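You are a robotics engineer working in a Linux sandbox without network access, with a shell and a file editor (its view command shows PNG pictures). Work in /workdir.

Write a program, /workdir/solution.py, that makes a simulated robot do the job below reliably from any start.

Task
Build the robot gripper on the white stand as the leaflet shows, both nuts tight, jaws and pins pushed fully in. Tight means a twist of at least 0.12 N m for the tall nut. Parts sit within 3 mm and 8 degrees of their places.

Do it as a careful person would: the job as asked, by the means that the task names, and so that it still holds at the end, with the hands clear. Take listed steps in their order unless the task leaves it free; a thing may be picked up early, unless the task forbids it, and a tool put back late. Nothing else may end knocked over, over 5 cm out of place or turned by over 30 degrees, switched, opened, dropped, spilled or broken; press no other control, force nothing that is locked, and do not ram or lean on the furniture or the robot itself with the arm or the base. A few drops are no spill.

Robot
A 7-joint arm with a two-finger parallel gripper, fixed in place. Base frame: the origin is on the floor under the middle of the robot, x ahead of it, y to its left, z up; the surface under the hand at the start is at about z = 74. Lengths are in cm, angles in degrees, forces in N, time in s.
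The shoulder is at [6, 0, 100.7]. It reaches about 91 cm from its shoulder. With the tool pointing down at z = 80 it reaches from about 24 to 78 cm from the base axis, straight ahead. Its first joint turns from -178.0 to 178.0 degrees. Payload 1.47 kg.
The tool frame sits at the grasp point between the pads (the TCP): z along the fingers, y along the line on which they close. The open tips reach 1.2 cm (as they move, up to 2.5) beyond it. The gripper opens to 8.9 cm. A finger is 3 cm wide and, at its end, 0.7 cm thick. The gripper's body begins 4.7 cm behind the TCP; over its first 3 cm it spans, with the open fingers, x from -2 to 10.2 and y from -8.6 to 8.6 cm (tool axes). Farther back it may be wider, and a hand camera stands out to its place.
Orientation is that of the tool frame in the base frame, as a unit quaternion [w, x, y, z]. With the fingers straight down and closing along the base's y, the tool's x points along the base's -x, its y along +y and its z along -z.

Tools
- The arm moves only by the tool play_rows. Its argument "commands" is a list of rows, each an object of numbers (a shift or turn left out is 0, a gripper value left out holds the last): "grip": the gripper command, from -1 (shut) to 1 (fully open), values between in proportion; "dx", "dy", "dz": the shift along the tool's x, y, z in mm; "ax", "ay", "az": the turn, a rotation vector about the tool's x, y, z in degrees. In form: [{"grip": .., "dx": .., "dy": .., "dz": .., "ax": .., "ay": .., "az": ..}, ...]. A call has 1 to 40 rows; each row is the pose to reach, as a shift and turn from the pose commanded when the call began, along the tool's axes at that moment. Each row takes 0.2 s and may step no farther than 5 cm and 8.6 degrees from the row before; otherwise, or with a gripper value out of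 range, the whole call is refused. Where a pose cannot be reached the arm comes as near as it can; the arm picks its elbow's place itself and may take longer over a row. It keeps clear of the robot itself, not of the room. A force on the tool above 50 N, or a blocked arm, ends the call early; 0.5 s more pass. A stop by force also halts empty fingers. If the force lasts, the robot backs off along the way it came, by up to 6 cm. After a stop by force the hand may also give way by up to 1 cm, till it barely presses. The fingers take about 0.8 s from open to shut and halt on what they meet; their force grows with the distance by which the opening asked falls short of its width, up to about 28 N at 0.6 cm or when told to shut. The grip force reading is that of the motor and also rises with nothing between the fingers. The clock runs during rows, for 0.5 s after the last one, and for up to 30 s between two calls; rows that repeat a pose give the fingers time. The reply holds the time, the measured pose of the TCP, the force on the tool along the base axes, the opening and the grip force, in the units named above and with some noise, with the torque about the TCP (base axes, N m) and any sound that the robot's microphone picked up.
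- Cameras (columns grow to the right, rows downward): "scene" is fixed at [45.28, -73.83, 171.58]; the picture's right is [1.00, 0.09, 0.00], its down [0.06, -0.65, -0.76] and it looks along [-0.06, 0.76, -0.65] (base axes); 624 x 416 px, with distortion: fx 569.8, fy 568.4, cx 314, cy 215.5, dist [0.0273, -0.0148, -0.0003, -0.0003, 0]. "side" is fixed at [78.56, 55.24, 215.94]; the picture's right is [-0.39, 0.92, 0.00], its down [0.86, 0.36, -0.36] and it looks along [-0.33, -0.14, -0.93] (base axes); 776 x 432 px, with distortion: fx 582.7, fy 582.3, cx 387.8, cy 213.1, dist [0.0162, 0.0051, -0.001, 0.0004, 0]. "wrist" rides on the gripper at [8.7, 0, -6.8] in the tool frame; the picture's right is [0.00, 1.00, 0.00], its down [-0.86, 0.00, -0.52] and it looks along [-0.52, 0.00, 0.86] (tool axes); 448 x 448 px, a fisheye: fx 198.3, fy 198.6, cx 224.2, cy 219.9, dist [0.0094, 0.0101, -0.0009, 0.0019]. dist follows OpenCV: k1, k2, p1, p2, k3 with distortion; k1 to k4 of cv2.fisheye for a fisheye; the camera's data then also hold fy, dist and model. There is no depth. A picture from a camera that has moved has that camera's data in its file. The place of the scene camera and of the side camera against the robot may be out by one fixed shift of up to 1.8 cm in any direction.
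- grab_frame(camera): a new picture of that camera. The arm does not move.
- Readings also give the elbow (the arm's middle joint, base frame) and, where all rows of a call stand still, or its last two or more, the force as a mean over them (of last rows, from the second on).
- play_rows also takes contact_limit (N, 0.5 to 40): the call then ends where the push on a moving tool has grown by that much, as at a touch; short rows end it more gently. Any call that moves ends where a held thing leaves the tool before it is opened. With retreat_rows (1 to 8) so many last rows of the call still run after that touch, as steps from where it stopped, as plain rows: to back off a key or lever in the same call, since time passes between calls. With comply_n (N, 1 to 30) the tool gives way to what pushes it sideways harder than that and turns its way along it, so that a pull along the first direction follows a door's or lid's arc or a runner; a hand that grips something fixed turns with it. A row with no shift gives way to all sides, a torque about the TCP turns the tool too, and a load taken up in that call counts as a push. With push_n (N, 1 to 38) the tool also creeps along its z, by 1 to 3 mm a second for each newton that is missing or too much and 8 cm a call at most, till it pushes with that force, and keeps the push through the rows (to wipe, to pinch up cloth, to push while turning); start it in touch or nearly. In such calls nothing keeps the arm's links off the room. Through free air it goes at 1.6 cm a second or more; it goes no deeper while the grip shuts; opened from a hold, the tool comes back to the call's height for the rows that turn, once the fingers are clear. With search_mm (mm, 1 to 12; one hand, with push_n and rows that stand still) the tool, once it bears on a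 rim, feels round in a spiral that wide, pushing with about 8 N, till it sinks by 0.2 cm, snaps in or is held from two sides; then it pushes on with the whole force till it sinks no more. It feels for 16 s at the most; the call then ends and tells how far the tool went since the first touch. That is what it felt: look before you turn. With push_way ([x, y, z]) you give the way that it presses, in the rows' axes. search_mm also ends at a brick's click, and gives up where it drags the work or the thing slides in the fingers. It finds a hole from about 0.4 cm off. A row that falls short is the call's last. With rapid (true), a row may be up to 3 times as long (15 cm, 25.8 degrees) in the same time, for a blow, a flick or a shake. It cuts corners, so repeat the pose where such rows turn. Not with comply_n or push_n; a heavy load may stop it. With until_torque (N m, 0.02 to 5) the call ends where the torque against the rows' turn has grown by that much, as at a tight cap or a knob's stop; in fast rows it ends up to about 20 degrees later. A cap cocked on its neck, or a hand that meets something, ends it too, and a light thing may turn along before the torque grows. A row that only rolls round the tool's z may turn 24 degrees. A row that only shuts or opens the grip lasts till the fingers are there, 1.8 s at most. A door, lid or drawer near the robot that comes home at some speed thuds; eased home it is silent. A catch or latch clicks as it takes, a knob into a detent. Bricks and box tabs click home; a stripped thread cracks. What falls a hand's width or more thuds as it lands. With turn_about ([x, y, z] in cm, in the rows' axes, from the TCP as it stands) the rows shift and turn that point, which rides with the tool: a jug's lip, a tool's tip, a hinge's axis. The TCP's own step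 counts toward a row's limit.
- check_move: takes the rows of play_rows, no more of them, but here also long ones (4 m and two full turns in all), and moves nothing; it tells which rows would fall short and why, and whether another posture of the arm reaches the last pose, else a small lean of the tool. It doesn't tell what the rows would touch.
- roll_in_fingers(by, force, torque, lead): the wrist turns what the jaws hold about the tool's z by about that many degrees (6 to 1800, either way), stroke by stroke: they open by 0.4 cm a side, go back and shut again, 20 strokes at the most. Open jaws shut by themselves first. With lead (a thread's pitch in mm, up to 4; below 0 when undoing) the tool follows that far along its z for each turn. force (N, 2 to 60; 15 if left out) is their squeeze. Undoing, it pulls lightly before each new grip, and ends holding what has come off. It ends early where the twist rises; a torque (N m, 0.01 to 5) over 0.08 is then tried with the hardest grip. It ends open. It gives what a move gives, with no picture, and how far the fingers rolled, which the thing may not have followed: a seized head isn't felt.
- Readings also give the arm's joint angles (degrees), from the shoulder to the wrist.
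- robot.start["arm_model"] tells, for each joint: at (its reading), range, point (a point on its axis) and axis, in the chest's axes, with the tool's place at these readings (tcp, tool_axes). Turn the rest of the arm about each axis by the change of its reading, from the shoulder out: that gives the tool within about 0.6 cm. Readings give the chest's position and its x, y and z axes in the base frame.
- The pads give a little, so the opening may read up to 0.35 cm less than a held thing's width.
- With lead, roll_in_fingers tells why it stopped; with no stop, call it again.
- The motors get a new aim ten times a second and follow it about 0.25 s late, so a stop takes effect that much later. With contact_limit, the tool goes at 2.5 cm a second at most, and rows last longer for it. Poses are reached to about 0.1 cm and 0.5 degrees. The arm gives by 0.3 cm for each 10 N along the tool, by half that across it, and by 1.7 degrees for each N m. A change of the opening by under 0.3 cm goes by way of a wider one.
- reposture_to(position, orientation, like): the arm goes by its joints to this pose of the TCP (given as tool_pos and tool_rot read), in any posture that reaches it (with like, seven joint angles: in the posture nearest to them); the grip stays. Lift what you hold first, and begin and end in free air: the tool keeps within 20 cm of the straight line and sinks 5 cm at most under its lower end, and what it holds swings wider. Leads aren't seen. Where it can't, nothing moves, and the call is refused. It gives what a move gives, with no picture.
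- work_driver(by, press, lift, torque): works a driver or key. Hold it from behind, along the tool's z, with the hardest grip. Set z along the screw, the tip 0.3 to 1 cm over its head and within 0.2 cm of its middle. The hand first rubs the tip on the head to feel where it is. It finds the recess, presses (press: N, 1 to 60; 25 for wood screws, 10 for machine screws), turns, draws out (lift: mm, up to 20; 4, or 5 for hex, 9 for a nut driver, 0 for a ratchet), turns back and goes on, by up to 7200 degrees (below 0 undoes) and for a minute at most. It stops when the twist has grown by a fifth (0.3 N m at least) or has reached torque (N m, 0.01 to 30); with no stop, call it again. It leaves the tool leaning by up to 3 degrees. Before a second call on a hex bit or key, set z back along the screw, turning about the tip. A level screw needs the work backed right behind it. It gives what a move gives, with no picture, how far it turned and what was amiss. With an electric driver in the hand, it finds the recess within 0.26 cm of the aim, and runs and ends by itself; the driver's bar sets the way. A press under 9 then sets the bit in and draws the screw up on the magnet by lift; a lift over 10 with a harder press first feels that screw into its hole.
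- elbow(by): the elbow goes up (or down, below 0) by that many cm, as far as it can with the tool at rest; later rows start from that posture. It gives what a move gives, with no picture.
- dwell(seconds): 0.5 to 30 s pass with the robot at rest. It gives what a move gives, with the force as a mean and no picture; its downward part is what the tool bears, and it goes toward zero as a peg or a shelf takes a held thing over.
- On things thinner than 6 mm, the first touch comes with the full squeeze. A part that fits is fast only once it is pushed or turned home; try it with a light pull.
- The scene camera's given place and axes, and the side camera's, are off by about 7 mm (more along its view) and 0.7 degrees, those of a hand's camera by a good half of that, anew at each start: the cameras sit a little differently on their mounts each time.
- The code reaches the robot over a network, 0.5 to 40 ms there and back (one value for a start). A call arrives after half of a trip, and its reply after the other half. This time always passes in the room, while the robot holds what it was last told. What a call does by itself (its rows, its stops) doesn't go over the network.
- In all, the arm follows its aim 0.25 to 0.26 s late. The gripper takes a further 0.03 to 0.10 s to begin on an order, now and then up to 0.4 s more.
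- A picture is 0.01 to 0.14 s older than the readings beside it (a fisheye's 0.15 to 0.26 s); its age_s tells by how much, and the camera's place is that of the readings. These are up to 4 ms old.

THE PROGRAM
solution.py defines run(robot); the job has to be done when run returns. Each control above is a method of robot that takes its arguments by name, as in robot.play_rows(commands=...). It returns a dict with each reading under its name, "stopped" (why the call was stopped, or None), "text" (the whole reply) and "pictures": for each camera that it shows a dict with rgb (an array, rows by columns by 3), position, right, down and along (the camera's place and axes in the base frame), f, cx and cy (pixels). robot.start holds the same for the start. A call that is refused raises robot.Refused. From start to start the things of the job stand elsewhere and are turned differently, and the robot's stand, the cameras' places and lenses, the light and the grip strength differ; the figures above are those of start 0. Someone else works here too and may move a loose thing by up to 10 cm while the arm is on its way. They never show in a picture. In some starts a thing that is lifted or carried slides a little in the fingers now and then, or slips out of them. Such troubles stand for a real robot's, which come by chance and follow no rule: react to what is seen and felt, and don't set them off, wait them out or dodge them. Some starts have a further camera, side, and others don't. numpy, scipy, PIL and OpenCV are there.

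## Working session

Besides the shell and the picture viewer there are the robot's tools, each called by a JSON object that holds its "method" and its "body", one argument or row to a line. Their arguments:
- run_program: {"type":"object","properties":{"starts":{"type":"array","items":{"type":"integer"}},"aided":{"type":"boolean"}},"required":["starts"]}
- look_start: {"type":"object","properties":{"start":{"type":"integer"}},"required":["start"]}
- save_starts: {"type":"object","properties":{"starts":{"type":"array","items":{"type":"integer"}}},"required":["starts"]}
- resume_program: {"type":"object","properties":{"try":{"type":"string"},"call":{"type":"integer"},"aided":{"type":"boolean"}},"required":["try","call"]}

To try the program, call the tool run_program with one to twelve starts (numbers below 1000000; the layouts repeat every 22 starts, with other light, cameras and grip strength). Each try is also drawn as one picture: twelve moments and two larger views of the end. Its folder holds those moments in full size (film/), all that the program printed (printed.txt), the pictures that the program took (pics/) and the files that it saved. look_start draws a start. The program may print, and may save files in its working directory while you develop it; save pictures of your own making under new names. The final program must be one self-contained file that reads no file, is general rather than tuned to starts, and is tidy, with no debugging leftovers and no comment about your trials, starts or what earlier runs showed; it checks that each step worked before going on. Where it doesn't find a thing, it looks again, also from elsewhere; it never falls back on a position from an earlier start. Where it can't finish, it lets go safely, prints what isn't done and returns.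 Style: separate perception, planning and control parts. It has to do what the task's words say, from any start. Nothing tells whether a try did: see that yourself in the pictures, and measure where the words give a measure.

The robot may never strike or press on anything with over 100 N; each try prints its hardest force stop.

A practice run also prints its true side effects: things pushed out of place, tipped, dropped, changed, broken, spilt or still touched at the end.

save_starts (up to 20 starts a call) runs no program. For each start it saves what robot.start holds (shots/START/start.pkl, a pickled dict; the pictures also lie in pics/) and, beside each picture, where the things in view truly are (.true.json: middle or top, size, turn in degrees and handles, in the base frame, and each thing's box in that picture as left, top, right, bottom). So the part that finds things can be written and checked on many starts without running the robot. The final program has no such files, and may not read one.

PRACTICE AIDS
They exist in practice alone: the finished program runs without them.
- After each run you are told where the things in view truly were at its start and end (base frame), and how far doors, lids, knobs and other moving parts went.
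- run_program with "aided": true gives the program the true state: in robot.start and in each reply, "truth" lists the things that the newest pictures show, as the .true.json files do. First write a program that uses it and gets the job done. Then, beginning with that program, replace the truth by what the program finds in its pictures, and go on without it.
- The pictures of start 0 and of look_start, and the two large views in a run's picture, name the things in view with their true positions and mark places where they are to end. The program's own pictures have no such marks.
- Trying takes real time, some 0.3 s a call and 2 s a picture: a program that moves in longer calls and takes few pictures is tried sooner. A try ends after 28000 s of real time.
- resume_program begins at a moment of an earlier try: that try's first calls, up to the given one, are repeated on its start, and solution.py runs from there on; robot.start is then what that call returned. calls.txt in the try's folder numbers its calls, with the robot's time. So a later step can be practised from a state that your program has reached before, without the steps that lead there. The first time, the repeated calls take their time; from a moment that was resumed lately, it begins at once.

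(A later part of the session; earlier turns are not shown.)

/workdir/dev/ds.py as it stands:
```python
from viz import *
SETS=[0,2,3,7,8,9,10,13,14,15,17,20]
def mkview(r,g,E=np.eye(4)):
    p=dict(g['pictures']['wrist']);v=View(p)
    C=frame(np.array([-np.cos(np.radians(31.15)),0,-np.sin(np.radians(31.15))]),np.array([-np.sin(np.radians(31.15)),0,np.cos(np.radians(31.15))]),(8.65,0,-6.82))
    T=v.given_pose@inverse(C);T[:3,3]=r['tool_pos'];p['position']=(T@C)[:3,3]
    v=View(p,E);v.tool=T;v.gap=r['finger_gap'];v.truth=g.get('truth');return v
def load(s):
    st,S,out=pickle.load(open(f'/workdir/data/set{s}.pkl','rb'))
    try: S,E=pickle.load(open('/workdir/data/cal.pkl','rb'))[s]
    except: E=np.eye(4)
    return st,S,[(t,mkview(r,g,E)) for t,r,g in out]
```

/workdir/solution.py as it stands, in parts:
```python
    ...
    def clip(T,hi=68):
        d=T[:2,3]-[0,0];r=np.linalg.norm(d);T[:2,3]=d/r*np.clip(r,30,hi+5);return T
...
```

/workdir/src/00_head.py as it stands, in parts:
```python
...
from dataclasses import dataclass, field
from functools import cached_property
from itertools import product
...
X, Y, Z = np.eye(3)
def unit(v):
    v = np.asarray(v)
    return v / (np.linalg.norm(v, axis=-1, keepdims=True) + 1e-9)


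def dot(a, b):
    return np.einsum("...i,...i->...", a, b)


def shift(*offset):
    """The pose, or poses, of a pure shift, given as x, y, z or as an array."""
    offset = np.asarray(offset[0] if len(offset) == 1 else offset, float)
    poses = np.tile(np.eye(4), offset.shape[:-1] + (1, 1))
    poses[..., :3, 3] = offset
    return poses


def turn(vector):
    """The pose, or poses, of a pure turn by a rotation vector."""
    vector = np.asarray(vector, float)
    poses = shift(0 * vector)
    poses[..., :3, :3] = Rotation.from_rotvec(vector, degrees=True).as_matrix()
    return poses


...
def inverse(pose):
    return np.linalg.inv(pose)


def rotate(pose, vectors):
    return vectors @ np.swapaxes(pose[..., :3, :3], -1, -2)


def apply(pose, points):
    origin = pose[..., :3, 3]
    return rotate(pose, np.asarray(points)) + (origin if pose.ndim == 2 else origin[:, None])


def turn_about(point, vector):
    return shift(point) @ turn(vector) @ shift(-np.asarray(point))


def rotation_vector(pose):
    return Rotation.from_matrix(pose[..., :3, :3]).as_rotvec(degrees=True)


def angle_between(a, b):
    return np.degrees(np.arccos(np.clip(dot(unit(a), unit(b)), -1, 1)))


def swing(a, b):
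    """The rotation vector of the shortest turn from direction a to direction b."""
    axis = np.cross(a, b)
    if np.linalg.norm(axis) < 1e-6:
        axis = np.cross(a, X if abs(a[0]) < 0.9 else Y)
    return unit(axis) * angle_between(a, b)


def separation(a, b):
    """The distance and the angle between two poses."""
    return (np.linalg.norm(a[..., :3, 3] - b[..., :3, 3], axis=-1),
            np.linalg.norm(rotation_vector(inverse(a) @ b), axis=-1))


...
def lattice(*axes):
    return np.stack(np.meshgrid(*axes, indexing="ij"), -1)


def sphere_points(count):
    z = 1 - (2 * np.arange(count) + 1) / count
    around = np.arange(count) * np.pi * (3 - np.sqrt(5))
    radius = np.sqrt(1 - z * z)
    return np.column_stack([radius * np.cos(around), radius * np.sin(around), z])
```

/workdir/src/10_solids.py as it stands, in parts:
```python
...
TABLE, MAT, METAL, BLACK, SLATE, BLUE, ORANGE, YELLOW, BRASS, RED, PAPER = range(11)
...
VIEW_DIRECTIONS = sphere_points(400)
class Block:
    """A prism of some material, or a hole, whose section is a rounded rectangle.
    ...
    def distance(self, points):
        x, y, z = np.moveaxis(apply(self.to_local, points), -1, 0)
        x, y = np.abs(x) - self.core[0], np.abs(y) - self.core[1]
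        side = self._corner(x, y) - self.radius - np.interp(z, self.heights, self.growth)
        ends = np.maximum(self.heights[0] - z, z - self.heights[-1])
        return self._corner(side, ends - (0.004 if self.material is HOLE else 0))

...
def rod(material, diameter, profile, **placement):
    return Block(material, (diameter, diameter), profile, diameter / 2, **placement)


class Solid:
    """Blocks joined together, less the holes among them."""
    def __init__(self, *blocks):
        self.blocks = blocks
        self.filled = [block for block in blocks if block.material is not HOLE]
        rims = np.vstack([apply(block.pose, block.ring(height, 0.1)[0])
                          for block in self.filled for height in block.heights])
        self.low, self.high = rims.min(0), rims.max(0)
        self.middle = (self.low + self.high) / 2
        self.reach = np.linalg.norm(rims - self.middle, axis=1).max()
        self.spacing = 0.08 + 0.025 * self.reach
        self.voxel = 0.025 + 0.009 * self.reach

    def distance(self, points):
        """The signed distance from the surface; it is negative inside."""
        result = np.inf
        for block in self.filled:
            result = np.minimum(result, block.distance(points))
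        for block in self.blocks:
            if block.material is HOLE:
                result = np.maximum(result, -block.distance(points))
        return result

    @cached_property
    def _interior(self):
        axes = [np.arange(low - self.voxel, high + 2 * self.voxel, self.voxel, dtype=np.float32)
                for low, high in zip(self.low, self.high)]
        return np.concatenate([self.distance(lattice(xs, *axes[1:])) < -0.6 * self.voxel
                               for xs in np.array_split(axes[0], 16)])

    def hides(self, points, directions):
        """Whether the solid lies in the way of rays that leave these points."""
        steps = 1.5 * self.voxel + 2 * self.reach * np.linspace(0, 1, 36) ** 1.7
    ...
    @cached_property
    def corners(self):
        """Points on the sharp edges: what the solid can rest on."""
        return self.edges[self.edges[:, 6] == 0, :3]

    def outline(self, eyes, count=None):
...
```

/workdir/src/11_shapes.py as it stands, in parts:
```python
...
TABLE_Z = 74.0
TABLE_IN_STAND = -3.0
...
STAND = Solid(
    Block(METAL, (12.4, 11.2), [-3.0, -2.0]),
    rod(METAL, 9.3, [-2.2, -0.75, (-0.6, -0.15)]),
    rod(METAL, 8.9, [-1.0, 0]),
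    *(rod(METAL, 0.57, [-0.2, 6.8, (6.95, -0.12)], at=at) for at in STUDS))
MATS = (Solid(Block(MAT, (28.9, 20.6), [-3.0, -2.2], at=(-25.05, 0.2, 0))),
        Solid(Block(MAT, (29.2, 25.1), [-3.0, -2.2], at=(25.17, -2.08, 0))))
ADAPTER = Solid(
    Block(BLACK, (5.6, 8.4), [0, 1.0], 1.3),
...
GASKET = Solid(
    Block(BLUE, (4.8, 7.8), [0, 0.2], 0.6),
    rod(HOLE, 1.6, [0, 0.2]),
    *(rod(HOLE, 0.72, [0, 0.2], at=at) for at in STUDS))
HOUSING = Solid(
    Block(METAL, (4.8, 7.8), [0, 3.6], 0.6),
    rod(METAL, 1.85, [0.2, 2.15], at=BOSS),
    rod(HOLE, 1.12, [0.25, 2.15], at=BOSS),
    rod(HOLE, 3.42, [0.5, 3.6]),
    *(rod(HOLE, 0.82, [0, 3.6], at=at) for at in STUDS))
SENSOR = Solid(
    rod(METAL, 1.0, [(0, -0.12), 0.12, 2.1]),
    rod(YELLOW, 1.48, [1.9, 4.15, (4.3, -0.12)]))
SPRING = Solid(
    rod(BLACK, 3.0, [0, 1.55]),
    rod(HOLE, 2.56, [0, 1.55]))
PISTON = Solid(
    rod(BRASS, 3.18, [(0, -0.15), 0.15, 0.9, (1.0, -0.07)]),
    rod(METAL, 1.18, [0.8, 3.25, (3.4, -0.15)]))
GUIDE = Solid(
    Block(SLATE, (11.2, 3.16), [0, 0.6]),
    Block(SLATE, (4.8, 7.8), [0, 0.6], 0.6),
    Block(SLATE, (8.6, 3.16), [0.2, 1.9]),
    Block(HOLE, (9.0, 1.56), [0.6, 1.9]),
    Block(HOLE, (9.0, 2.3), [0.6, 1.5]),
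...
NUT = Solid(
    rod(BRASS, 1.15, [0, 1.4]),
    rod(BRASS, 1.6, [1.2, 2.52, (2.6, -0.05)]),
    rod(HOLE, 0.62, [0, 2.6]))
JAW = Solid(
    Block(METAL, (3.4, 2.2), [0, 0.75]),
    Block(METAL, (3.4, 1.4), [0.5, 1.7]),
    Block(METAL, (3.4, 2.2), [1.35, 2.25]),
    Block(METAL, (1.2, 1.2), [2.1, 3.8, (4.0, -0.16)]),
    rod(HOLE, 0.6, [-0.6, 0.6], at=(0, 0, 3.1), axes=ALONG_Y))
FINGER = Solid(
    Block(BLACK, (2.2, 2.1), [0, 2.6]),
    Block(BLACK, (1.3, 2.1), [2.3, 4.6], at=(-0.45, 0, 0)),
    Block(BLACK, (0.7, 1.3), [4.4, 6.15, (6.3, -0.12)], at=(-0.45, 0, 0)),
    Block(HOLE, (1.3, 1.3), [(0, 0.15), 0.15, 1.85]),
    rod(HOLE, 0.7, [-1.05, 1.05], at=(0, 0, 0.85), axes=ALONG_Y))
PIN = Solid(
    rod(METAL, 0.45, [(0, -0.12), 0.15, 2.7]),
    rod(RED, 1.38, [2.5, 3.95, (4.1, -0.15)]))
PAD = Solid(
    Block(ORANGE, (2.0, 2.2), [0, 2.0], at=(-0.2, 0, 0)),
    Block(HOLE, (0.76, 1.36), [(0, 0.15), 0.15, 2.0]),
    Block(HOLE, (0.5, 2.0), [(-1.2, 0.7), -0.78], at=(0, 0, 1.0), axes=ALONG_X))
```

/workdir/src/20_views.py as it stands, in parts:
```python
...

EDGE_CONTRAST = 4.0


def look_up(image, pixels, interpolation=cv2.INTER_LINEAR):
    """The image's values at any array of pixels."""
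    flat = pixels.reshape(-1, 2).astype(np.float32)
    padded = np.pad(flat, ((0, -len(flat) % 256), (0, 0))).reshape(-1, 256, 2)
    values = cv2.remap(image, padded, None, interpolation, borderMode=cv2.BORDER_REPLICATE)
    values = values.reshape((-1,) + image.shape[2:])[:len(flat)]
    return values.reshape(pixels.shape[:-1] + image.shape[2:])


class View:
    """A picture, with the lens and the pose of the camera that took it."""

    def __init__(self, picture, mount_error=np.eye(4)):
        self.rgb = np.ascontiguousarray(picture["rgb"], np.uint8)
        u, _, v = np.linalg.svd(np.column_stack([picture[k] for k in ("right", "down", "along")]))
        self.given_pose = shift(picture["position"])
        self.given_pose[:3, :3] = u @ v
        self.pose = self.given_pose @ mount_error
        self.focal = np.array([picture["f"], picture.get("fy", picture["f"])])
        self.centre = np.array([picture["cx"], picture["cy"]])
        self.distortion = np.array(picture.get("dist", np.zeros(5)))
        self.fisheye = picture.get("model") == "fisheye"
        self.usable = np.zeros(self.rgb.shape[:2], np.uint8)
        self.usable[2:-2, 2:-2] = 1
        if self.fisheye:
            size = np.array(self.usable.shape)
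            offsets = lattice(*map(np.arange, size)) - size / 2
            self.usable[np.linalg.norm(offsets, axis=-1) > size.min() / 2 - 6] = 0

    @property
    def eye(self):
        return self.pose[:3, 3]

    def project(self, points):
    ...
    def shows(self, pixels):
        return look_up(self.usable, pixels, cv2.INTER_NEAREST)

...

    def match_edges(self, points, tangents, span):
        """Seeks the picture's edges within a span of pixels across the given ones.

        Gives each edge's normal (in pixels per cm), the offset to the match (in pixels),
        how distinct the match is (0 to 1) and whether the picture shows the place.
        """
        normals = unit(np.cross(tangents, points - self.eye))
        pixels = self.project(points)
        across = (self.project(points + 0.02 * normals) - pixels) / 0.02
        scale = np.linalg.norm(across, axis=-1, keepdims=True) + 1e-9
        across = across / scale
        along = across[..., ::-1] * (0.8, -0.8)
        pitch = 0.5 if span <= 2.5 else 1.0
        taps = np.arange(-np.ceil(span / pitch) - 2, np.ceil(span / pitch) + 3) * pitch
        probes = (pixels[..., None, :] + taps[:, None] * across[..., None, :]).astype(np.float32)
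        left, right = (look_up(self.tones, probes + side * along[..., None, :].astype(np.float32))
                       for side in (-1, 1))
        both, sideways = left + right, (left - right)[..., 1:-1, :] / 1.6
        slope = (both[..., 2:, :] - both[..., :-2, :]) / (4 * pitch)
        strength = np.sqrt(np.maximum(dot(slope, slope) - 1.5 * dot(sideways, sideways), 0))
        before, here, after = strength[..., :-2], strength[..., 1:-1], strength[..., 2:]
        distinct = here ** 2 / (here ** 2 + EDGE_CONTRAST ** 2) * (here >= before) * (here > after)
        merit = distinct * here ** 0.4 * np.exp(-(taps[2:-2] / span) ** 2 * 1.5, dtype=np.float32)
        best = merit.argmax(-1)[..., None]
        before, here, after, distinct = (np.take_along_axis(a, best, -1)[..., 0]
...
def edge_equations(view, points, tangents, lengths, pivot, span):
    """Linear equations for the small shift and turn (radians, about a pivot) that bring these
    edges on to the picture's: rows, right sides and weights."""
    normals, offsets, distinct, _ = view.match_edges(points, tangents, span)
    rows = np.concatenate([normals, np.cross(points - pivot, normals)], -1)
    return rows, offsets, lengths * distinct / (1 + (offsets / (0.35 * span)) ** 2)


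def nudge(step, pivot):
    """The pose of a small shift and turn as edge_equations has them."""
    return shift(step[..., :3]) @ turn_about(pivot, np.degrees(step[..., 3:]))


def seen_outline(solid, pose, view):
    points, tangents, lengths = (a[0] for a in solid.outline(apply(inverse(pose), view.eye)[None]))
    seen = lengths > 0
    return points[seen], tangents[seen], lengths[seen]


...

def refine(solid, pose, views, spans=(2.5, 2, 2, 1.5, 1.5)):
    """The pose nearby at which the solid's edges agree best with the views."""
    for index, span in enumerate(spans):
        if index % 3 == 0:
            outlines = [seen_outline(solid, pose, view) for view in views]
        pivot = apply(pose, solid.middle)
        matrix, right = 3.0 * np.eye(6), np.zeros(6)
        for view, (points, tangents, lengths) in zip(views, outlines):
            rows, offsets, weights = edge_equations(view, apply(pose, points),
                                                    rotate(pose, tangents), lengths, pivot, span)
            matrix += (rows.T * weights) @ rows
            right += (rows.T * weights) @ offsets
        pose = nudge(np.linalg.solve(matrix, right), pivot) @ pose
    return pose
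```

View /workdir/pics/v.png

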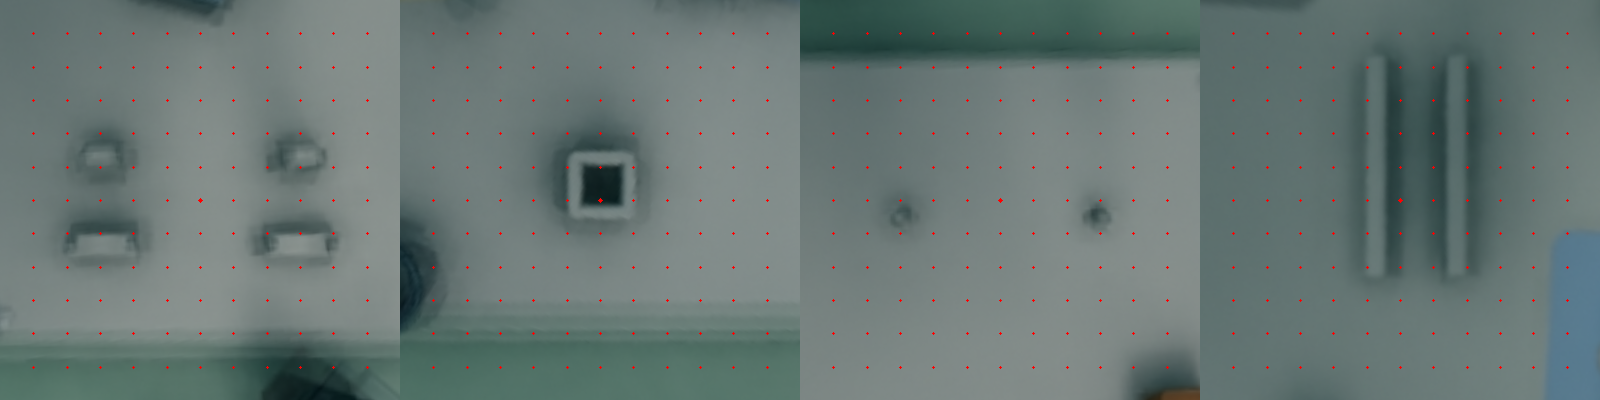

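```bash
cd /workdir; python3 - <<'E'
s=open('src/11_shapes.py').read()
s=s.replace("ADAPTER = Solid(",'''BENCH = Solid(*MATS[0].blocks, *MATS[1].blocks, STAND.blocks[0])
FIXTURES = (
    Solid(*(Block(MAT, (0.6, 6.6), [-2.2, -1.3], at=(x, 4.0, 0)) for x in (-25.7, -23.3))),
    Solid(Block(MAT, (2.0, 2.0), [-2.2, -0.9], at=(-28.0, -5.5, 0))),
    Solid(*(Block(MAT, (2.0, 0.6), [-2.2, -1.1], at=(x, -11.3, 0)) for x in (15.0, 21.0)),
          *(Block(MAT, (1.1, 0.6), [-2.2, -0.7], at=(x, -8.7, 0)) for x in (15.0, 21.0))),
    Solid(*(rod(MAT, 0.45, [-2.2, -1.4], at=(x, 5.5, 0)) for x in (29.0, 35.0))))
LEAFLET_LEAN = turn(-28.3 * X)
LEAFLET = Solid(
    Block(PAPER, (42.9, 0.4), [0, 31.4], axes=LEAFLET_LEAN),
    Block(PAPER, (42.9, 16.5), [0, 0.4], at=(0, 8.4, 0)))
ADAPTER = Solid(''')
s+='''

OPEN_GAP = 8.9
CAMERA_IN_TOOL = shift(8.65, 0, -6.82) @ turn(-31.15 * Y) @ turn(90 * Z)


def tip_reach(gap):
    """How far the fingertips lie beyond the TCP; the fingers swing on links 5.5 cm long."""
    return np.sqrt(5.5 ** 2 - (gap / 2 - 0.9) ** 2) - 3.004


def hand_boxes(gap):
    """The robot's hand as boxes in the tool frame, each a low and a high corner. Only the half
    at positive y is given, and the first box is the finger's plate."""
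    finger = [(1.6, 0.7, 0.0, 4.3), (1.3, 1.05, 0.5, 4.3), (1.1, 1.5, 1.0, 5.0),
              (1.0, 2.4, 3.8, 6.0), (1.0, 3.4, 5.2, 7.5), (0.7, 4.2, 7.0, 10.5)]
    tip = tip_reach(gap)
    boxes = [((-half, gap / 2, tip - end), (half, gap / 2 + thickness, tip - begin))
             for half, thickness, begin, end in finger]
    palm, body = ((-2.1, 0, -8), (2.1, 5.4, -4.7)), ((-5.9, 0, -15), (3.8, 5.4, -7.7))
    camera, stalk = ((7.3, 0, -10.4), (11.2, 1.7, -6)), ((3.8, 0, -13.5), (8, 0.7, -9))
    wrist = ((-4.5, 0, -30), (4.5, 4.5, -15))
    return np.array(boxes + [palm, body, camera, stalk, wrist], np.float32)


def box_edges(box, spacing):
    """Points along the edges of a box."""
    return np.vstack([
        lattice(*(np.linspace(*box[:, i], 2 + (i == axis) * int(np.ptp(box[:, i]) / spacing))
                  for i in range(3))).reshape(-1, 3) for axis in range(3)])
'''
open('src/11_shapes.py','w').write(s)
s=open('src/20_views.py').read()
s=s.replace('''EDGE_CONTRAST = 4.0
''','''EDGE_CONTRAST = 4.0
EDGE_DIRECTIONS = 8
TONE_SCALE = 32

# Colours are logarithmic and relative to the mats' grey: lightness, warmth and greenness, with
# the bluish tint of shade taken out. A material is a mixture of (share, mean, spread).
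COLOUR_AXES = (np.array([[1 / 3, 1, -0.5], [1 / 3, 0, 1], [1 / 3, -1, -0.5]])
               @ np.array([[1, -0.45, 0.16], [0, 1, 0], [0, 0, 1]]))
COLOUR_BINS = (np.arange(-2.4, 0.9, 0.12), np.arange(-1.4, 1.5, 0.025), np.arange(-0.45, 0.4, 0.0125))
MATERIAL_COLOURS = {
    TABLE: [(0.7, (-0.22, -0.02, 0.11), (0.16, 0.04, 0.02)),
            (0.3, (-0.5, -0.04, 0.14), (0.25, 0.05, 0.02))],
    MAT: [(0.85, (-0.02, 0.0, 0.0), (0.17, 0.035, 0.014)),
          (0.15, (-0.45, 0.05, 0.0), (0.25, 0.05, 0.02))],
    METAL: [(0.3, (-0.63, -0.06, 0.03), (0.3, 0.11, 0.05)),
            (0.45, (-0.16, -0.09, 0.0), (0.23, 0.06, 0.018)),
            (0.25, (0.3, -0.18, 0.02), (0.18, 0.06, 0.02))],
    BLACK: [(0.55, (-1.25, 0.0, 0.02), (0.45, 0.1, 0.06)),
            (0.45, (-0.9, -0.11, 0.0), (0.33, 0.065, 0.022))],
    SLATE: [(0.47, (-1.0, -0.13, 0.01), (0.36, 0.1, 0.035)),
            (0.53, (-0.32, -0.13, 0.0), (0.29, 0.055, 0.017))],
    BLUE: [(0.4, (-0.4, -0.9, 0.07), (0.25, 0.22, 0.05)),
           (0.6, (-0.44, -1.24, 0.16), (0.25, 0.15, 0.04))],
    ORANGE: [(0.5, (-0.8, 1.25, -0.06), (0.35, 0.38, 0.05)),
             (0.5, (-0.2, 0.95, -0.04), (0.2, 0.26, 0.035))],
    YELLOW: [(0.45, (-0.5, 1.3, 0.32), (0.27, 0.2, 0.06)),
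             (0.55, (-0.29, 0.8, 0.18), (0.27, 0.22, 0.05))],
    BRASS: [(0.78, (-0.4, 0.58, 0.08), (0.33, 0.17, 0.04)),
            (0.17, (0.16, 0.28, 0.09), (0.2, 0.16, 0.05)),
            (0.05, (0.4, -0.09, 0.04), (0.15, 0.08, 0.025))],
    RED: [(0.6, (-0.45, 0.75, -0.33), (0.28, 0.2, 0.1)),
          (0.4, (-0.66, 1.15, -0.45), (0.28, 0.18, 0.07))],
    PAPER: [(0.7, (0.2, -0.05, 0.02), (0.2, 0.06, 0.02)),
            (0.3, (-0.5, 0.1, 0.0), (0.6, 0.3, 0.05))]}
''')
s=s.replace('''class View:
''','''def colour_of(rgb):
    return np.log(rgb + np.float32(10)) @ COLOUR_AXES


@cache
def colour_density(material):
    """How likely a material is to show each colour of the COLOUR_BINS."""
    colours = lattice(*COLOUR_BINS).reshape(-1, 3)
    return sum(share / np.prod(spread) * (1 + (((colours - mean) / spread) ** 2).sum(1) / 9) ** -6
               for share, mean, spread in MATERIAL_COLOURS[material]).astype(np.float32)


@cache
def stray_density():
    """The same for whatever may show where something else is expected."""
    return (0.15 * (colour_density(TABLE) + colour_density(MAT)) + 0.05
            + 0.02 * sum(map(colour_density, MATERIAL_COLOURS)))


class View:
''')
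s=s.replace('''    def __init__(self, picture, mount_error=np.eye(4)):
''','''    def __init__(self, picture):
''').replace('''        self.pose = self.given_pose @ mount_error
''','''        self.pose = self.given_pose
        self.grey = np.array([5.0, -2.3, 0.87])
''')
a=s.index("    @cached_property\n    def tones");b=s.index("    def match_edges")
s=s[:a]+'''    def paint(self, image, points, value, convex=True):
        """Fills the hull of these points, or the loop through them, in an image."""
        pixels = np.round(np.clip(self.project(points), -2000, 2000) * 8).astype(np.int32)
        cv2.fillPoly(image, [cv2.convexHull(pixels) if convex else pixels], value, shift=3)

    def mask_hand(self, gap, margin):
        """Marks what the hand hides in a picture of its own camera, and a margin of pixels."""
        tool = self.given_pose @ inverse(CAMERA_IN_TOOL)
        free = np.ones_like(self.usable)
        for box, side in product(hand_boxes(gap)[:7], (1, -1)):
            self.paint(free, apply(tool, box_edges(box, 1.5) * (1, side, 1)), 0)
        free[int(0.87 * len(free)):] = 0
        self.usable &= cv2.erode(free, np.ones((2 * margin + 1,) * 2, np.uint8))

    def expected_materials(self, things):
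        """The material that each pixel would show if only these things stood on the table."""
        image = np.full(self.usable.shape, TABLE, np.uint8)
        for solid, pose in things:
            for material, rings in solid.rings:
                if solid.reach > 12:
                    for ring in rings:
                        self.paint(image, apply(pose, ring), material, convex=False)
                if solid.reach <= 12 or material == PAPER:
                    self.paint(image, apply(pose, np.vstack(rings)), material)
        return image

    @cached_property
    def colour_bins(self):
        colours = colour_of(cv2.GaussianBlur(self.rgb.astype(np.float32), (0, 0), 0.6)) - self.grey
        cells = [np.round((colours[..., i] - bins[0]) / (bins[1] - bins[0])).astype(int)
                 for i, bins in enumerate(COLOUR_BINS)]
        return np.ravel_multi_index(cells, tuple(map(len, COLOUR_BINS)), "clip").astype(np.int32)

    def likeness(self, material, expected):
        """From -1 to 1, how much more each pixel looks like a material than like the expected."""
        other = stray_density()[self.colour_bins]
        for known in np.flatnonzero(np.bincount(expected.ravel())):
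            where = expected == known
            other[where] += colour_density(known)[self.colour_bins[where]] * (0.8 if known <= MAT else 2)
        own = colour_density(material)[self.colour_bins]
        return (own - other) / (own + other) * self.usable

    @cached_property
    def tones(self):
        """Brightness and two colour differences."""
        tones = cv2.cvtColor(self.rgb.astype(np.float32), cv2.COLOR_RGB2YCrCb)
        tones = cv2.GaussianBlur(tones * np.float32([1, 1.3, 1.3]), (0, 0), 0.5)
        return np.round(tones * TONE_SCALE).astype(np.int16)

    @cached_property
    def edge_distances(self):
        """For each edge direction, the distance to the nearest such edge in eighths of a pixel."""
        gx, gy = (cv2.Sobel(self.tones, cv2.CV_16S, *order, scale=1 / 8) for order in ((1, 0), (0, 1)))
        level = EDGE_CONTRAST * TONE_SCALE
        edges = cv2.Canny(gx, gy, 0.55 * level, level, L2gradient=True) > 0
        gx, gy = gx.astype(np.float32), gy.astype(np.float32)
        doubled = np.arctan2(2 * dot(gx, gy), dot(gx, gx) - dot(gy, gy)) + np.pi
        maps = []
        for index in range(EDGE_DIRECTIONS):
            alike = edges & (np.cos(doubled - 2 * np.pi * index / EDGE_DIRECTIONS) > 0.68)
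            distances = cv2.distanceTransform((~alike).astype(np.uint8), cv2.DIST_L2, 3)
            maps.append(np.where(self.usable, np.minimum(8 * distances, 254), 255).astype(np.uint8))
        return np.array(maps)

'''+s[b:]
s=s.replace('''along[..., None, :].astype(np.float32))
                       for side in (-1, 1))''','''along[..., None, :].astype(np.float32))
                       / np.float32(TONE_SCALE) for side in (-1, 1))''')
a=s.index("def refine(")
s=s[:a]+'''def refine(solid, pose, views, spans=(2.5, 2, 2, 1.5, 1.5), stiffness=3.0 * np.eye(6)):
    """The pose nearby at which the solid's edges agree best with the views. The stiffness holds
    back each step of the shift and the turn."""
    for index, span in enumerate(spans):
        if index % 3 == 0:
            outlines = [seen_outline(solid, pose, view) for view in views]
        pivot = apply(pose, solid.middle)
        matrix, right = stiffness.copy(), np.zeros(6)
        for view, (points, tangents, lengths) in zip(views, outlines):
            rows, offsets, weights = edge_equations(view, apply(pose, points),
                                                    rotate(pose, tangents), lengths, pivot, span)
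            matrix += (rows.T * weights) @ rows
            right += (rows.T * weights) @ offsets
        pose = nudge(np.linalg.solve(matrix, right), pivot) @ pose
    return pose
'''
open('src/20_views.py','w').write(s)
s=open('src/00_head.py').read().replace("import cached_property","import cache, cached_property");open('src/00_head.py','w').write(s)
s=open('src/10_solids.py').read()
s=s.replace('''        rims = np.vstack([apply(block.pose, block.ring(height, 0.1)[0])
                          for block in self.filled for height in block.heights])
''','''        self.rings = [(block.material, [apply(block.pose, block.ring(height, 0.1)[0])
                                        for height in block.heights]) for block in self.filled]
        rims = np.vstack([ring for _, rings in self.rings for ring in rings])
''')
s=s.replace('''    def corners(self):
        """Points on the sharp edges: what the solid can rest on."""
        return self.edges[self.edges[:, 6] == 0, :3]
''','''    def points(self):
        """Points on the faces and on the sharp edges, in shuffled order."""
        points = np.vstack([self.skin[:, :3], self.edges[self.edges[:, 6] == 0, :3]])
        return np.random.default_rng(0).permutation(points)
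''')
open('src/10_solids.py','w').write(s)
E
cat > src/12_kinds.py <<'E'
ROUND = 0
SIDES = (X, -X, Y, -Y)


@dataclass(eq=False)
class Kind:
    """A kind of part."""
    name: str
    solid: Solid
    material: int      # the material that gives it away in a picture
    symmetry: int      # how many turns about its z look alike, or ROUND
    rests: tuple       # its directions that point up when it lies on a level surface, usual first
    count: int = 1

    @cached_property
    def mark(self):
        """The middle of its telling material."""
        skin = self.solid.skin
        return skin[skin[:, 6] == self.material, :3].mean(0)


KINDS = {kind.name: kind for kind in (
    Kind("gasket", GASKET, BLUE, 2, (Z,)),
    Kind("pad", PAD, ORANGE, 1, (Z, *SIDES, -Z), 2),
    Kind("pin", PIN, RED, ROUND, (X, -Z), 2),
    Kind("sensor", SENSOR, YELLOW, ROUND, (Z, X, -Z)),
    Kind("piston", PISTON, BRASS, ROUND, (Z, unit(X - 0.4 * Z))),
    Kind("nut", NUT, BRASS, ROUND, (Z, X, -Z), 2),
    Kind("housing", HOUSING, METAL, 1, (Z, X, Y, -Y, -Z)),
    Kind("guide", GUIDE, SLATE, 2, (Z, -Z)),
    Kind("adapter", ADAPTER, BLACK, 2, (Z,)),
    Kind("finger", FINGER, BLACK, 1, (Z, *SIDES), 2),
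    Kind("spring", SPRING, BLACK, ROUND, (Z, X)),
    Kind("jaw", JAW, METAL, 2, (Z, X, Y), 2))}


@dataclass(eq=False)
class Part:
    kind: Kind
    pose: np.ndarray = None      # None while it is held or has not been found
    fitted: bool = False

    @property
    def middle(self):
        return apply(self.pose, self.kind.solid.middle)


GROUND_CELL = 0.1
GROUND_CORNER = np.array([-44.0, -19.0])


@cache
def ground_map(shrink):
    """Heights of the table and what is fixed to it, in the stand's frame, with everything
    narrowed (or, below 0, widened) by so many cells."""
    heights = np.full((340, 880), TABLE_IN_STAND, np.float32)
    tops = [rings[-1] for solid in (*MATS, *FIXTURES, STAND) for _, rings in solid.rings]
    for top in tops:
        cells = np.round((top[:, :2] - GROUND_CORNER) / GROUND_CELL).astype(np.int32)
        cv2.fillPoly(heights, [cells], float(top[0, 2]))
    kernel = np.ones((2 * abs(shrink) + 1,) * 2, np.uint8)
    return (cv2.erode if shrink > 0 else cv2.dilate)(heights, kernel)


@dataclass
class Scene:
    """What is known about the table: the poses of the stand, the leaflet and the parts."""
    stand: np.ndarray
    leaflet: np.ndarray = None
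    parts: list = field(default_factory=lambda: [
        Part(kind) for kind in KINDS.values() for _ in range(kind.count)])

    def things(self, without=None):
        """Pairs of solid and pose, the flat and far ones first."""
        things = [(solid, self.stand) for solid in MATS]
        if self.leaflet is not None:
            things.append((LEAFLET, self.leaflet))
        things += [(solid, self.stand) for solid in (*FIXTURES, STAND)]
        return things + [(part.kind.solid, part.pose) for part in self.parts
                         if part.pose is not None and part is not without]

    def ground(self, points, shrink=0):
        """The height of the fixed surface under each point."""
        local = (points[..., :2] - self.stand[:2, 3]) @ self.stand[:2, :2]
        cells = (local - GROUND_CORNER) / GROUND_CELL
        return look_up(ground_map(shrink), cells, cv2.INTER_NEAREST) + self.stand[2, 3]
E
cat > src/21_locate.py <<'E'
COLOUR_WEIGHT = 1.2
CHANCE_SUPPORT = 0.3
LEVEL_ONLY = np.diag([3.0, 3.0, 1e9, 1e9, 1e9, 3.0])


@dataclass
class Fit:
    """A pose of a part, with the evidence for it in total and as a share of what is possible."""
    pose: np.ndarray
    score: float
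    edges: float
    colour: float
    shown: float

    @property
    def quality(self):
        return 0.7 * self.edges + 0.3 * self.colour


@cache
def attitudes(kind, lean):
    """Turns of a part that leave it within an angle of one of its ways of lying."""
    step = np.clip(np.degrees(0.9 / kind.solid.reach), 8, 20)
    if kind.symmetry == ROUND:
        ups = rotate(turn(np.arange(step, 180, step)[:, None] * Y), Z[None])[:, 0]
    else:
        ups = sphere_points(int(41253 / (1.3 * step) ** 2))
        ups = ups[ups[:, 0] + ups[:, 1] >= 0] if kind.symmetry == 2 else ups
    off = np.min([angle_between(ups, rest) for rest in kind.rests], axis=0)
    turns = []
    for up in [*kind.rests, *ups[(off <= lean) & (off > 0.4 * step)]]:
        period = 360
        if abs(up[2]) > 0.999:
            period = 360 / kind.symmetry if kind.symmetry else step
        yaws = np.linspace(0, period, round(period / step), endpoint=False)
        turns.append(turn(yaws[:, None] * Z) @ turn(swing(up, Z)))
    return np.vstack(turns)


class Finder:
    """Finds the pose of one kind of part in some views, given what else is known to be there."""

    def __init__(self, kind, views, scene, without=None):
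        self.kind, self.solid, self.views, self.scene = kind, kind.solid, views, scene
        self.materials = sorted({block.material for block in self.solid.filled})
        self.likeness = {}
        for view in views:
            expected = view.expected_materials(scene.things(without))
            self.likeness[view] = np.array([view.likeness(m, expected) for m in self.materials])

    def search(self, around, radius, lean, guesses=(), lifts=(0,)):
        """The best fit with the part's mark within a radius of a place."""
        poses = np.vstack([self._scan(around, radius, lean, lift) for lift in lifts])
        for keep, reaches in ((14, (0.45, 0.35, 0.3)), (8, (0.3, 0.2, 0.15))):
            poses = self._align(poses, reaches)
            poses = poses[np.argsort(-self._scores(poses)[0])[:keep]]
        finalists = []
        for pose in poses:
            if len(finalists) < 4 and not any(self.alike(pose, other) for other in finalists):
                finalists.append(pose)
        fits = [self.polish(pose) for pose in (*finalists, *guesses)]
        return max(fits, key=lambda fit: fit.score)

    def polish(self, pose):
        """The fit next to a pose; a part that seems to lie flat is taken to lie exactly so."""
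        pose = refine(self.solid, pose, self.views)
        fit = self.judge(pose)
        up = pose[2, :3]
        rests = self.kind.rests
        if self.kind.symmetry == ROUND:
            rests = [np.r_[unit(up[:2]) * np.hypot(*rest[:2]), rest[2]] for rest in rests]
        elif self.kind.symmetry == 2:
            rests = [*rests, *(rest * (-1, -1, 1) for rest in rests)]
        rest = max(rests, key=lambda rest: rest @ up)
        level = turn_about(apply(pose, self.solid.middle), swing(rotate(pose, rest), Z)) @ pose
        height = self._height_over_ground(level)
        if angle_between(up, rest) < 9 and abs(height) < 0.3:
            level = refine(self.solid, shift(0, 0, -height) @ level, self.views, (2, 1.5, 1.5),
                           LEVEL_ONLY)
            flat = self.judge(level)
            flat.score += 0.08 * abs(flat.score)
            if flat.score > fit.score or angle_between(up, rest) * self.solid.reach < 4:
                return flat
        return fit

    def judge(self, pose):
        """The fit at just this pose, with a discount if a part is unlikely to lie so."""
        fit = self.evidence(pose)
        height = self._height_over_ground(pose)
        doubt = min(0.5, 0.5 * max(-height - 0.2, 0)) + min(0.25, 0.2 * max(height - 0.2, 0))
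        doubt += 0.03 * (pose[2, 2] < -0.5)
        fit.score -= doubt * abs(fit.score)
        return fit

    def evidence(self, pose):
        return Fit(pose, *(float(value[0]) for value in self._scores(pose[None], exact=True)))

    def alike(self, a, b, distance=0.3, angle=12):
        """Whether two poses put the part in much the same place."""
        apart = np.linalg.norm(apply(a, self.solid.middle) - apply(b, self.solid.middle))
        return apart < distance and attitude_difference(self.kind, a, b) < angle

    def _height_over_ground(self, pose):
        points = apply(pose, self.solid.points)
        return (points[:, 2] - self.scene.ground(points, 2)).min()

    def _sketch(self, view, poses, exact=False):
        """The outline and the faces that a view has of the part at each pose."""
        eyes = apply(inverse(poses), view.eye[None])[:, 0]
        if exact:
            outline, faces = self.solid.outline(eyes), self.solid.faces(eyes, 500)
            outline = [a[:, outline[2].any(0)] for a in outline]
        else:
            nearest = ((eyes - self.solid.middle) @ VIEW_DIRECTIONS.T).argmax(1)
            outline, faces = ([a[nearest] for a in sketch] for sketch in self.solid.sketches)
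        return ((apply(poses, outline[0]), rotate(poses, outline[1]), outline[2]),
                (apply(poses, faces[0]), np.searchsorted(self.materials, faces[1][..., 0]), faces[2]))

    def _scan(self, around, radius, lean, lift):
        """Tries attitudes on a grid of places, resting on the ground; gives the best poses."""
        pitch = 0.22 + 0.04 * self.solid.reach
        steps = np.arange(-round(radius / pitch), round(radius / pitch) + 1) * pitch
        offsets = lattice(steps, steps, [0]).reshape(-1, 3)
        offsets = offsets[np.linalg.norm(offsets, axis=1) < radius + pitch / 2]
        turns = shift(around) @ attitudes(self.kind, lean) @ shift(-self.kind.mark)
        scores, poses = [], []
        for batch in np.array_split(turns, min(len(turns), 1 + len(turns) * len(offsets) // 2500)):
            points = apply(batch, self.solid.points[:160]).astype(np.float32)
            lowest = np.argsort(points[..., 2], axis=1)[:, :80 if self.solid.high[2] > 2 else None]
            points = np.take_along_axis(points, lowest[..., None], 1)[:, None]
            ground = self.scene.ground(points[..., :2] + offsets[:, None, :2].astype(np.float32), 1)
            moves = offsets + ((ground - points[..., 2]).max(-1) + lift)[..., None] * Z
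            total = sum(self._scan_view(view, batch, moves, around) for view in self.views)
            best = np.argsort(-total, axis=1)[:, :1 + 8 // len(turns)]
            index = np.arange(len(batch))[:, None], best
            scores.append(total[index].ravel())
            poses.append((shift(moves[index]) @ batch[:, None]).reshape(-1, 4, 4))
        return np.vstack(poses)[np.argsort(-np.concatenate(scores))[:48 if lean else 20]]

    def _scan_view(self, view, poses, moves, around):
        usual = np.median(moves, axis=1)
        (points, tangents, lengths), (spots, materials, areas) = self._sketch(view, shift(usual) @ poses)
        height, width = view.usable.shape

        def cells(pixels):
            pixels = np.round(pixels).astype(np.int32)
            return pixels[..., 1] * width + pixels[..., 0]

        moved = cells(view.project(around + moves) - view.project(around + usual)[:, None])[..., None]
        pixels = view.project(points)
        way = view.project(points + 0.02 * tangents) - pixels
        direction = np.round(np.arctan2(way[..., 1], way[..., 0]) / np.pi * EDGE_DIRECTIONS)
        plane = (direction % EDGE_DIRECTIONS).astype(np.int32) * (height * width)
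        tolerance = 0.7 + 0.15 * view.focal[0] / np.linalg.norm(around - view.eye)
        worth = np.r_[np.exp(-0.5 * (np.arange(255) / 8 / tolerance) ** 2) - 0.4, 0].astype(np.float32)
        edges = worth[view.edge_distances.take((plane + cells(pixels))[:, None] + moved, mode="clip")]
        plane = materials.astype(np.int32) * (height * width)
        colours = self.likeness[view].take((plane + cells(view.project(spots)))[:, None] + moved,
                                           mode="clip")
        return (edges @ lengths[..., None].astype(np.float32)
                + COLOUR_WEIGHT * colours @ areas[..., None].astype(np.float32))[..., 0]

    def _align(self, poses, reaches):
        """Draws many poses at once toward the edges that lie within each reach in turn."""
        for reach in reaches:
            pivots = apply(poses, self.solid.middle[None])
            matrix, right = np.tile(6.0 * np.eye(6), (len(poses), 1, 1)), 0
            for view in self.views:
                span = max(1.5, reach * view.focal[0] / np.linalg.norm(pivots[0] - view.eye))
                rows, offsets, weights = edge_equations(view, *self._sketch(view, poses)[0],
                                                        pivots, span)
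                weighted = np.swapaxes(rows * weights[..., None], 1, 2)
                matrix, right = matrix + weighted @ rows, right + weighted @ offsets[..., None]
            poses = nudge(1.3 * np.linalg.solve(matrix, right)[..., 0], pivots[:, 0]) @ poses
        return poses

    def _scores(self, poses, exact=False):
        """For each pose: the score, and the shares of its edges found, of its faces rightly
        coloured and of its edges in the pictures."""
        found = length = colour = area = whole = 1e-6
        for view in self.views:
            (points, tangents, lengths), (spots, materials, areas) = self._sketch(view, poses, exact)
            _, offsets, distinct, shown = view.match_edges(points, tangents, 1.5)
            found += (lengths * distinct * np.exp(-0.5 * (offsets / 0.8) ** 2)).sum(1)
            length += (lengths * shown).sum(1)
            whole += lengths.sum(1)
            pixels = view.project(spots)
            for index, likeness in enumerate(self.likeness[view]):
                colour += (areas * (materials == index) * look_up(likeness, pixels)).sum(1)
            area += (areas * view.shows(pixels)).sum(1)
        score = (found - CHANCE_SUPPORT * length + COLOUR_WEIGHT * colour) / len(self.views)
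        return score, found / (length + 0.1), colour / (area + 0.01), length / whole


def attitude_difference(kind, a, b):
    """The angle between two poses of a part, not counting turns that change nothing."""
    if kind.symmetry == ROUND:
        return angle_between(a[:3, 2], b[:3, 2])
    return min(separation(a, b @ turn(360 / kind.symmetry * i * Z))[1] for i in range(kind.symmetry))


def best_views(views, point, count):
    """A few views that show a point from near by and from different sides."""
    views = [view for view in views
             if view.shows(view.project(point + 1.5 * sphere_points(12))).mean() > 0.8]
    chosen = []
    while views and len(chosen) < count:
        def merit(view):
            apart = min([angle_between(view.eye - point, other.eye - point) for other in chosen] + [50])
            return (10 + apart) / np.linalg.norm(view.eye - point) ** 2

        chosen.append(max(views, key=merit))
        views.remove(chosen[-1])
    return chosen


def likely_places(kind, views, scene, count):
    """The places on the table where the views show most of a kind's material that nothing known
    accounts for, each with the strength of that sign."""
    cell = 0.4
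    places = apply(scene.stand, lattice(np.arange(-62, 66, cell), np.arange(-23, 36, cell), [0])[:, :, 0])
    places[..., 2] = np.minimum(scene.ground(places), scene.stand[2, 3])
    heights = sorted({round(float(kind.mark @ up - (kind.solid.points @ up).min()), 1)
                      for up in kind.rests[:2]})
    signs, weights = np.zeros((2, len(heights)) + places.shape[:2], np.float32)
    for view in views:
        likeness = view.likeness(kind.material, view.expected_materials(scene.things()))
        distances = np.linalg.norm(places - view.eye, axis=-1)
        near = distances < 2.1 * (view.eye[2] - TABLE_Z)
        for index, height in enumerate(heights):
            pixels = view.project(places[near] + height * Z)
            weight = view.shows(pixels) * (30 / distances[near]) ** 2
            signs[index, near] += weight * (look_up(likeness, pixels) + 1) / 2
            weights[index, near] += weight
    size = np.sort(kind.solid.high - kind.solid.low)[1]
    signs = cv2.GaussianBlur((signs / (weights + 0.15)).max(0) ** 2, (0, 0), 0.25 * size / cell)
    if scene.leaflet is not None:
        signs[LEAFLET.distance(apply(inverse(scene.leaflet), places)) < 0.5] = 0
    found = []
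    for _ in range(count):
        index = np.unravel_index(signs.argmax(), signs.shape)
        found.append((places[index] + heights[-1] * Z, signs[index]))
        signs[np.linalg.norm(places[..., :2] - places[index][:2], axis=-1) < 1 + 0.6 * size] = 0
    return found


def overlap(kind, pose, scene, without=None):
    """The share of a part at a pose that would lie inside of, or right on, other known things."""
    points = apply(pose, kind.solid.points[:200])
    return np.any([solid.distance(apply(inverse(where), points)) < 0.08
                   for solid, where in scene.things(without) if solid not in MATS], axis=0).mean()


SURE_QUALITY = 0.62
LEAST_QUALITY = 0.42


def spot(kind, views, scene):
    """The best fit of a part of this kind that the scene does not hold yet, or None."""
    places = likely_places(kind, views, scene, 5)
    finders = [(place, Finder(kind, best_views(views, place, 4), scene))
               for place, sign in places if sign > max(0.04, 0.3 * places[0][1])]
    best = None
    for lean, (place, finder) in product((0, 40), finders):
        if len(finder.views) < 2:
            continue
        fit = finder.search(place, 0.5 + 0.25 * kind.solid.reach, lean * min(1, 3 / kind.solid.reach))
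        if overlap(kind, fit.pose, scene) < 0.25 and (best is None or fit.score > best.score):
            best = fit
            if best.quality > SURE_QUALITY:
                break
    return best if best and best.quality > LEAST_QUALITY else None
E
cat >> src/22_bench.py <<'E'


def levelled(pose):
    return turn_about(pose[:3, 3], swing(pose[:3, 2], Z)) @ pose


def mat_grey(views, stand):
    """The colour that the mats have in these views."""
    points = apply(stand, np.vstack([mat.skin[mat.skin[:, 5] > 0.9, :3] for mat in MATS]))
    colours = []
    for view in views:
        pixels = view.project(points)
        colours.append(look_up(view.rgb, pixels)[view.shows(pixels) > 0])
    return np.median(colour_of(np.vstack(colours)), axis=0)


def find_leaflet(views, stand):
    """The leaflet's pose: where paper meets the green table in front of it and beside it."""
    half = LEAFLET.high[0]
    across = np.linspace(0.5 - half, half - 0.5, 15)
    sides = np.array([-1, 1])
    paper = rotate(LEAFLET_LEAN, np.vstack([
        lattice(across, [0], [0.7, 2.0]).reshape(-1, 3),
        lattice(sides * (half - 1), [0], np.arange(1, 9)).reshape(-1, 3)]))
    table = np.vstack([
        lattice(across, [-0.8, -2.0], [0]).reshape(-1, 3),
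        rotate(LEAFLET_LEAN, lattice(sides * (half + 1), [0], np.arange(0, 4, 0.5)).reshape(-1, 3))])
    greens = [view.likeness(TABLE, np.full(view.usable.shape, PAPER)) for view in views]
    best = np.array([0.0, 22.0, 0.0])
    for spread, steps in (((24, 12, 27), (17, 17, 13)), ((4, 2, 5), (11, 9, 11))):
        trials = best + lattice(*(np.linspace(-s, s, n) for s, n in zip(spread, steps))).reshape(-1, 3)
        poses = (stand @ shift(trials * (1, 1, 0) + TABLE_IN_STAND * Z) @ turn(trials * Z))
        scores = sum(look_up(green, view.project(apply(poses, table))).sum(1)
                     - look_up(green, view.project(apply(poses, paper))).sum(1)
                     for view, green in zip(views, greens))
        best, pose = trials[scores.argmax()], poses[scores.argmax()]
    return refine(LEAFLET, pose, views, (4, 3, 3, 2), LEVEL_ONLY)
E
./build.sh; cd dev; sed -i 's/v=View(p,E);v.tool=T;/v=View(p);v.pose=v.given_pose@E;v.mask_hand(r["finger_gap"],2);v.tool=T;/' ds.py; cat > t1.py <<'E'
from ds import *
import resource
NAME={'adapter plate':'adapter','flat gasket':'gasket','gripper housing':'housing','return spring':'spring','gripper piston':'piston','piston sensor':'sensor','jaw guide':'guide','base jaw':'jaw','gripper finger':'finger','locking pin':'pin','finger pad':'pad','tall nut':'nut'}
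if __name__=='__main__':
  for s in map(int,sys.argv[1:]):
    st,S,vs=load(s);t0=time.time()
    sv=[v for t,v in vs if t=='survey'];cv=[v for t,v in vs if t=='stand'];del vs
    sc=Scene(levelled(S));g=mat_grey(sv,S)
    for v in sv+cv:v.grey=g
    sc.leaflet=find_leaflet(sv,sc.stand);L=inverse(S)@sc.leaflet
    txt=[]
    for p in sc.parts:
        t=time.time();f=spot(p.kind,sv+cv[::2],sc)
        if f is None:txt.append(f'{p.kind.name} MISSING');continue
        p.pose=f.pose
        d=min(np.linalg.norm(p.middle-t['centre']) for t in st['truth'] if NAME[t['name']]==p.kind.name)
        if f.quality<.62 or (d>.3 and not(p.kind.name=='nut' and d>3)):txt.append(f'{p.kind.name} d{d:.1f} e{f.edges:.2f} c{f.colour:.2f} {time.time()-t:.0f}s')
    print(s,g,L[:2,3],rotation_vector(L)[2].round(),f'{time.time()-t0:.0f}s',resource.getrusage(0).ru_maxrss//1000,' | '.join(txt),flush=True)
    pickle.dump((sc.stand,sc.leaflet,g,[p.pose for p in sc.parts]),open(f'../data/scene{s}.pkl','wb'))
E
python3 t1.py 0 2 3 7 8 9 & python3 t1.py 10 13 14 15 17 20; wait
```

```text
10 [ 5.02 -2.38  0.87] [ 0.94 19.23] 6.0 28s 253 housing MISSING | jaw d22.7 e0.21 c0.92 4s | jaw MISSING
0 [ 4.9  -2.31  0.86] [-8.42 22.1 ] -8.0 31s 253 pin d0.1 e0.68 c0.45 1s | sensor d0.2 e0.65 c0.54 2s | housing MISSING | guide MISSING | spring d0.2 e0.52 c0.57 3s | jaw d36.5 e0.30 c0.87 3s | jaw MISSING
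2 [ 5.1  -2.24  0.89] [-9.89 17.15] -3.0 29s 274 sensor d0.2 e0.60 c0.56 3s | housing MISSING | guide MISSING | jaw d43.9 e0.30 c0.89 3s | jaw MISSING
13 [ 5.21 -2.4   0.87] [-7.81 20.74] -2.0 32s 271 pin d0.1 e0.64 c0.44 1s | piston d0.1 e0.65 c0.53 3s | housing MISSING | guide MISSING | finger d35.5 e0.25 c0.94 4s | spring d13.0 e0.47 c0.90 2s | jaw d54.0 e0.25 c0.84 3s | jaw d18.6 e0.25 c0.82 3s
3 [ 4.98 -2.24  0.88] [-2.25 21.92] -7.0 24s 277 housing MISSING | spring d31.9 e0.38 c0.81 3s | jaw MISSING | jaw MISSING
14 [ 5.02 -2.33  0.85] [-5.71 21.75] 15.0 28s 271 sensor d0.1 e0.64 c0.55 2s | housing MISSING | finger d0.0 e0.61 c0.58 5s | spring d38.8 e0.42 c0.46 3s | jaw MISSING | jaw MISSING
7 [ 4.96 -2.27  0.87] [-6.89 19.24] 3.0 29s 277 pin d0.1 e0.62 c0.46 1s | sensor d0.1 e0.51 c0.71 2s | housing MISSING | finger d0.1 e0.58 c0.70 4s | spring MISSING | jaw MISSING | jaw MISSING
15 [ 4.94 -2.25  0.86] [ 2.95 22.8 ] -0.0 36s 275 pin d0.2 e0.56 c0.38 1s | sensor d0.1 e0.60 c0.62 2s | housing MISSING | guide d0.2 e0.57 c0.67 4s | finger d0.1 e0.52 c0.82 5s | finger d0.1 e0.56 c0.63 4s | spring d0.2 e0.50 c0.72 2s | jaw d35.0 e0.22 c0.91 3s | jaw MISSING
8 [ 5.1  -2.35  0.88] [ 5.96 18.9 ] -7.0 25s 277 sensor d0.1 e0.64 c0.51 2s | housing MISSING | spring MISSING | jaw MISSING | jaw MISSING
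17 [ 4.96 -2.24  0.86] [-3.1  22.37] -6.0 36s 275 pin d0.0 e0.64 c0.49 1s | pin d0.2 e0.54 c0.48 1s | sensor d0.2 e0.60 c0.62 2s | nut d16.6 e0.62 c0.54 2s | housing MISSING | guide MISSING | finger d0.0 e0.56 c0.67 5s | spring d0.0 e0.56 c0.66 3s | jaw MISSING | jaw MISSING
9 [ 5.07 -2.34  0.88] [ 8.39 20.74] 16.0 23s 277 housing MISSING | jaw d11.0 e0.24 c0.88 3s | jaw d4.9 e0.28 c0.87 3s
20 [ 4.87 -2.22  0.84] [ 1.71 22.22] 15.0 31s 282 sensor d0.1 e0.67 c0.48 2s | housing MISSING | guide MISSING | spring d11.3 e0.39 c0.65 3s | jaw d21.7 e0.28 c0.86 3s | jaw d63.6 e0.25 c0.90 3s
```

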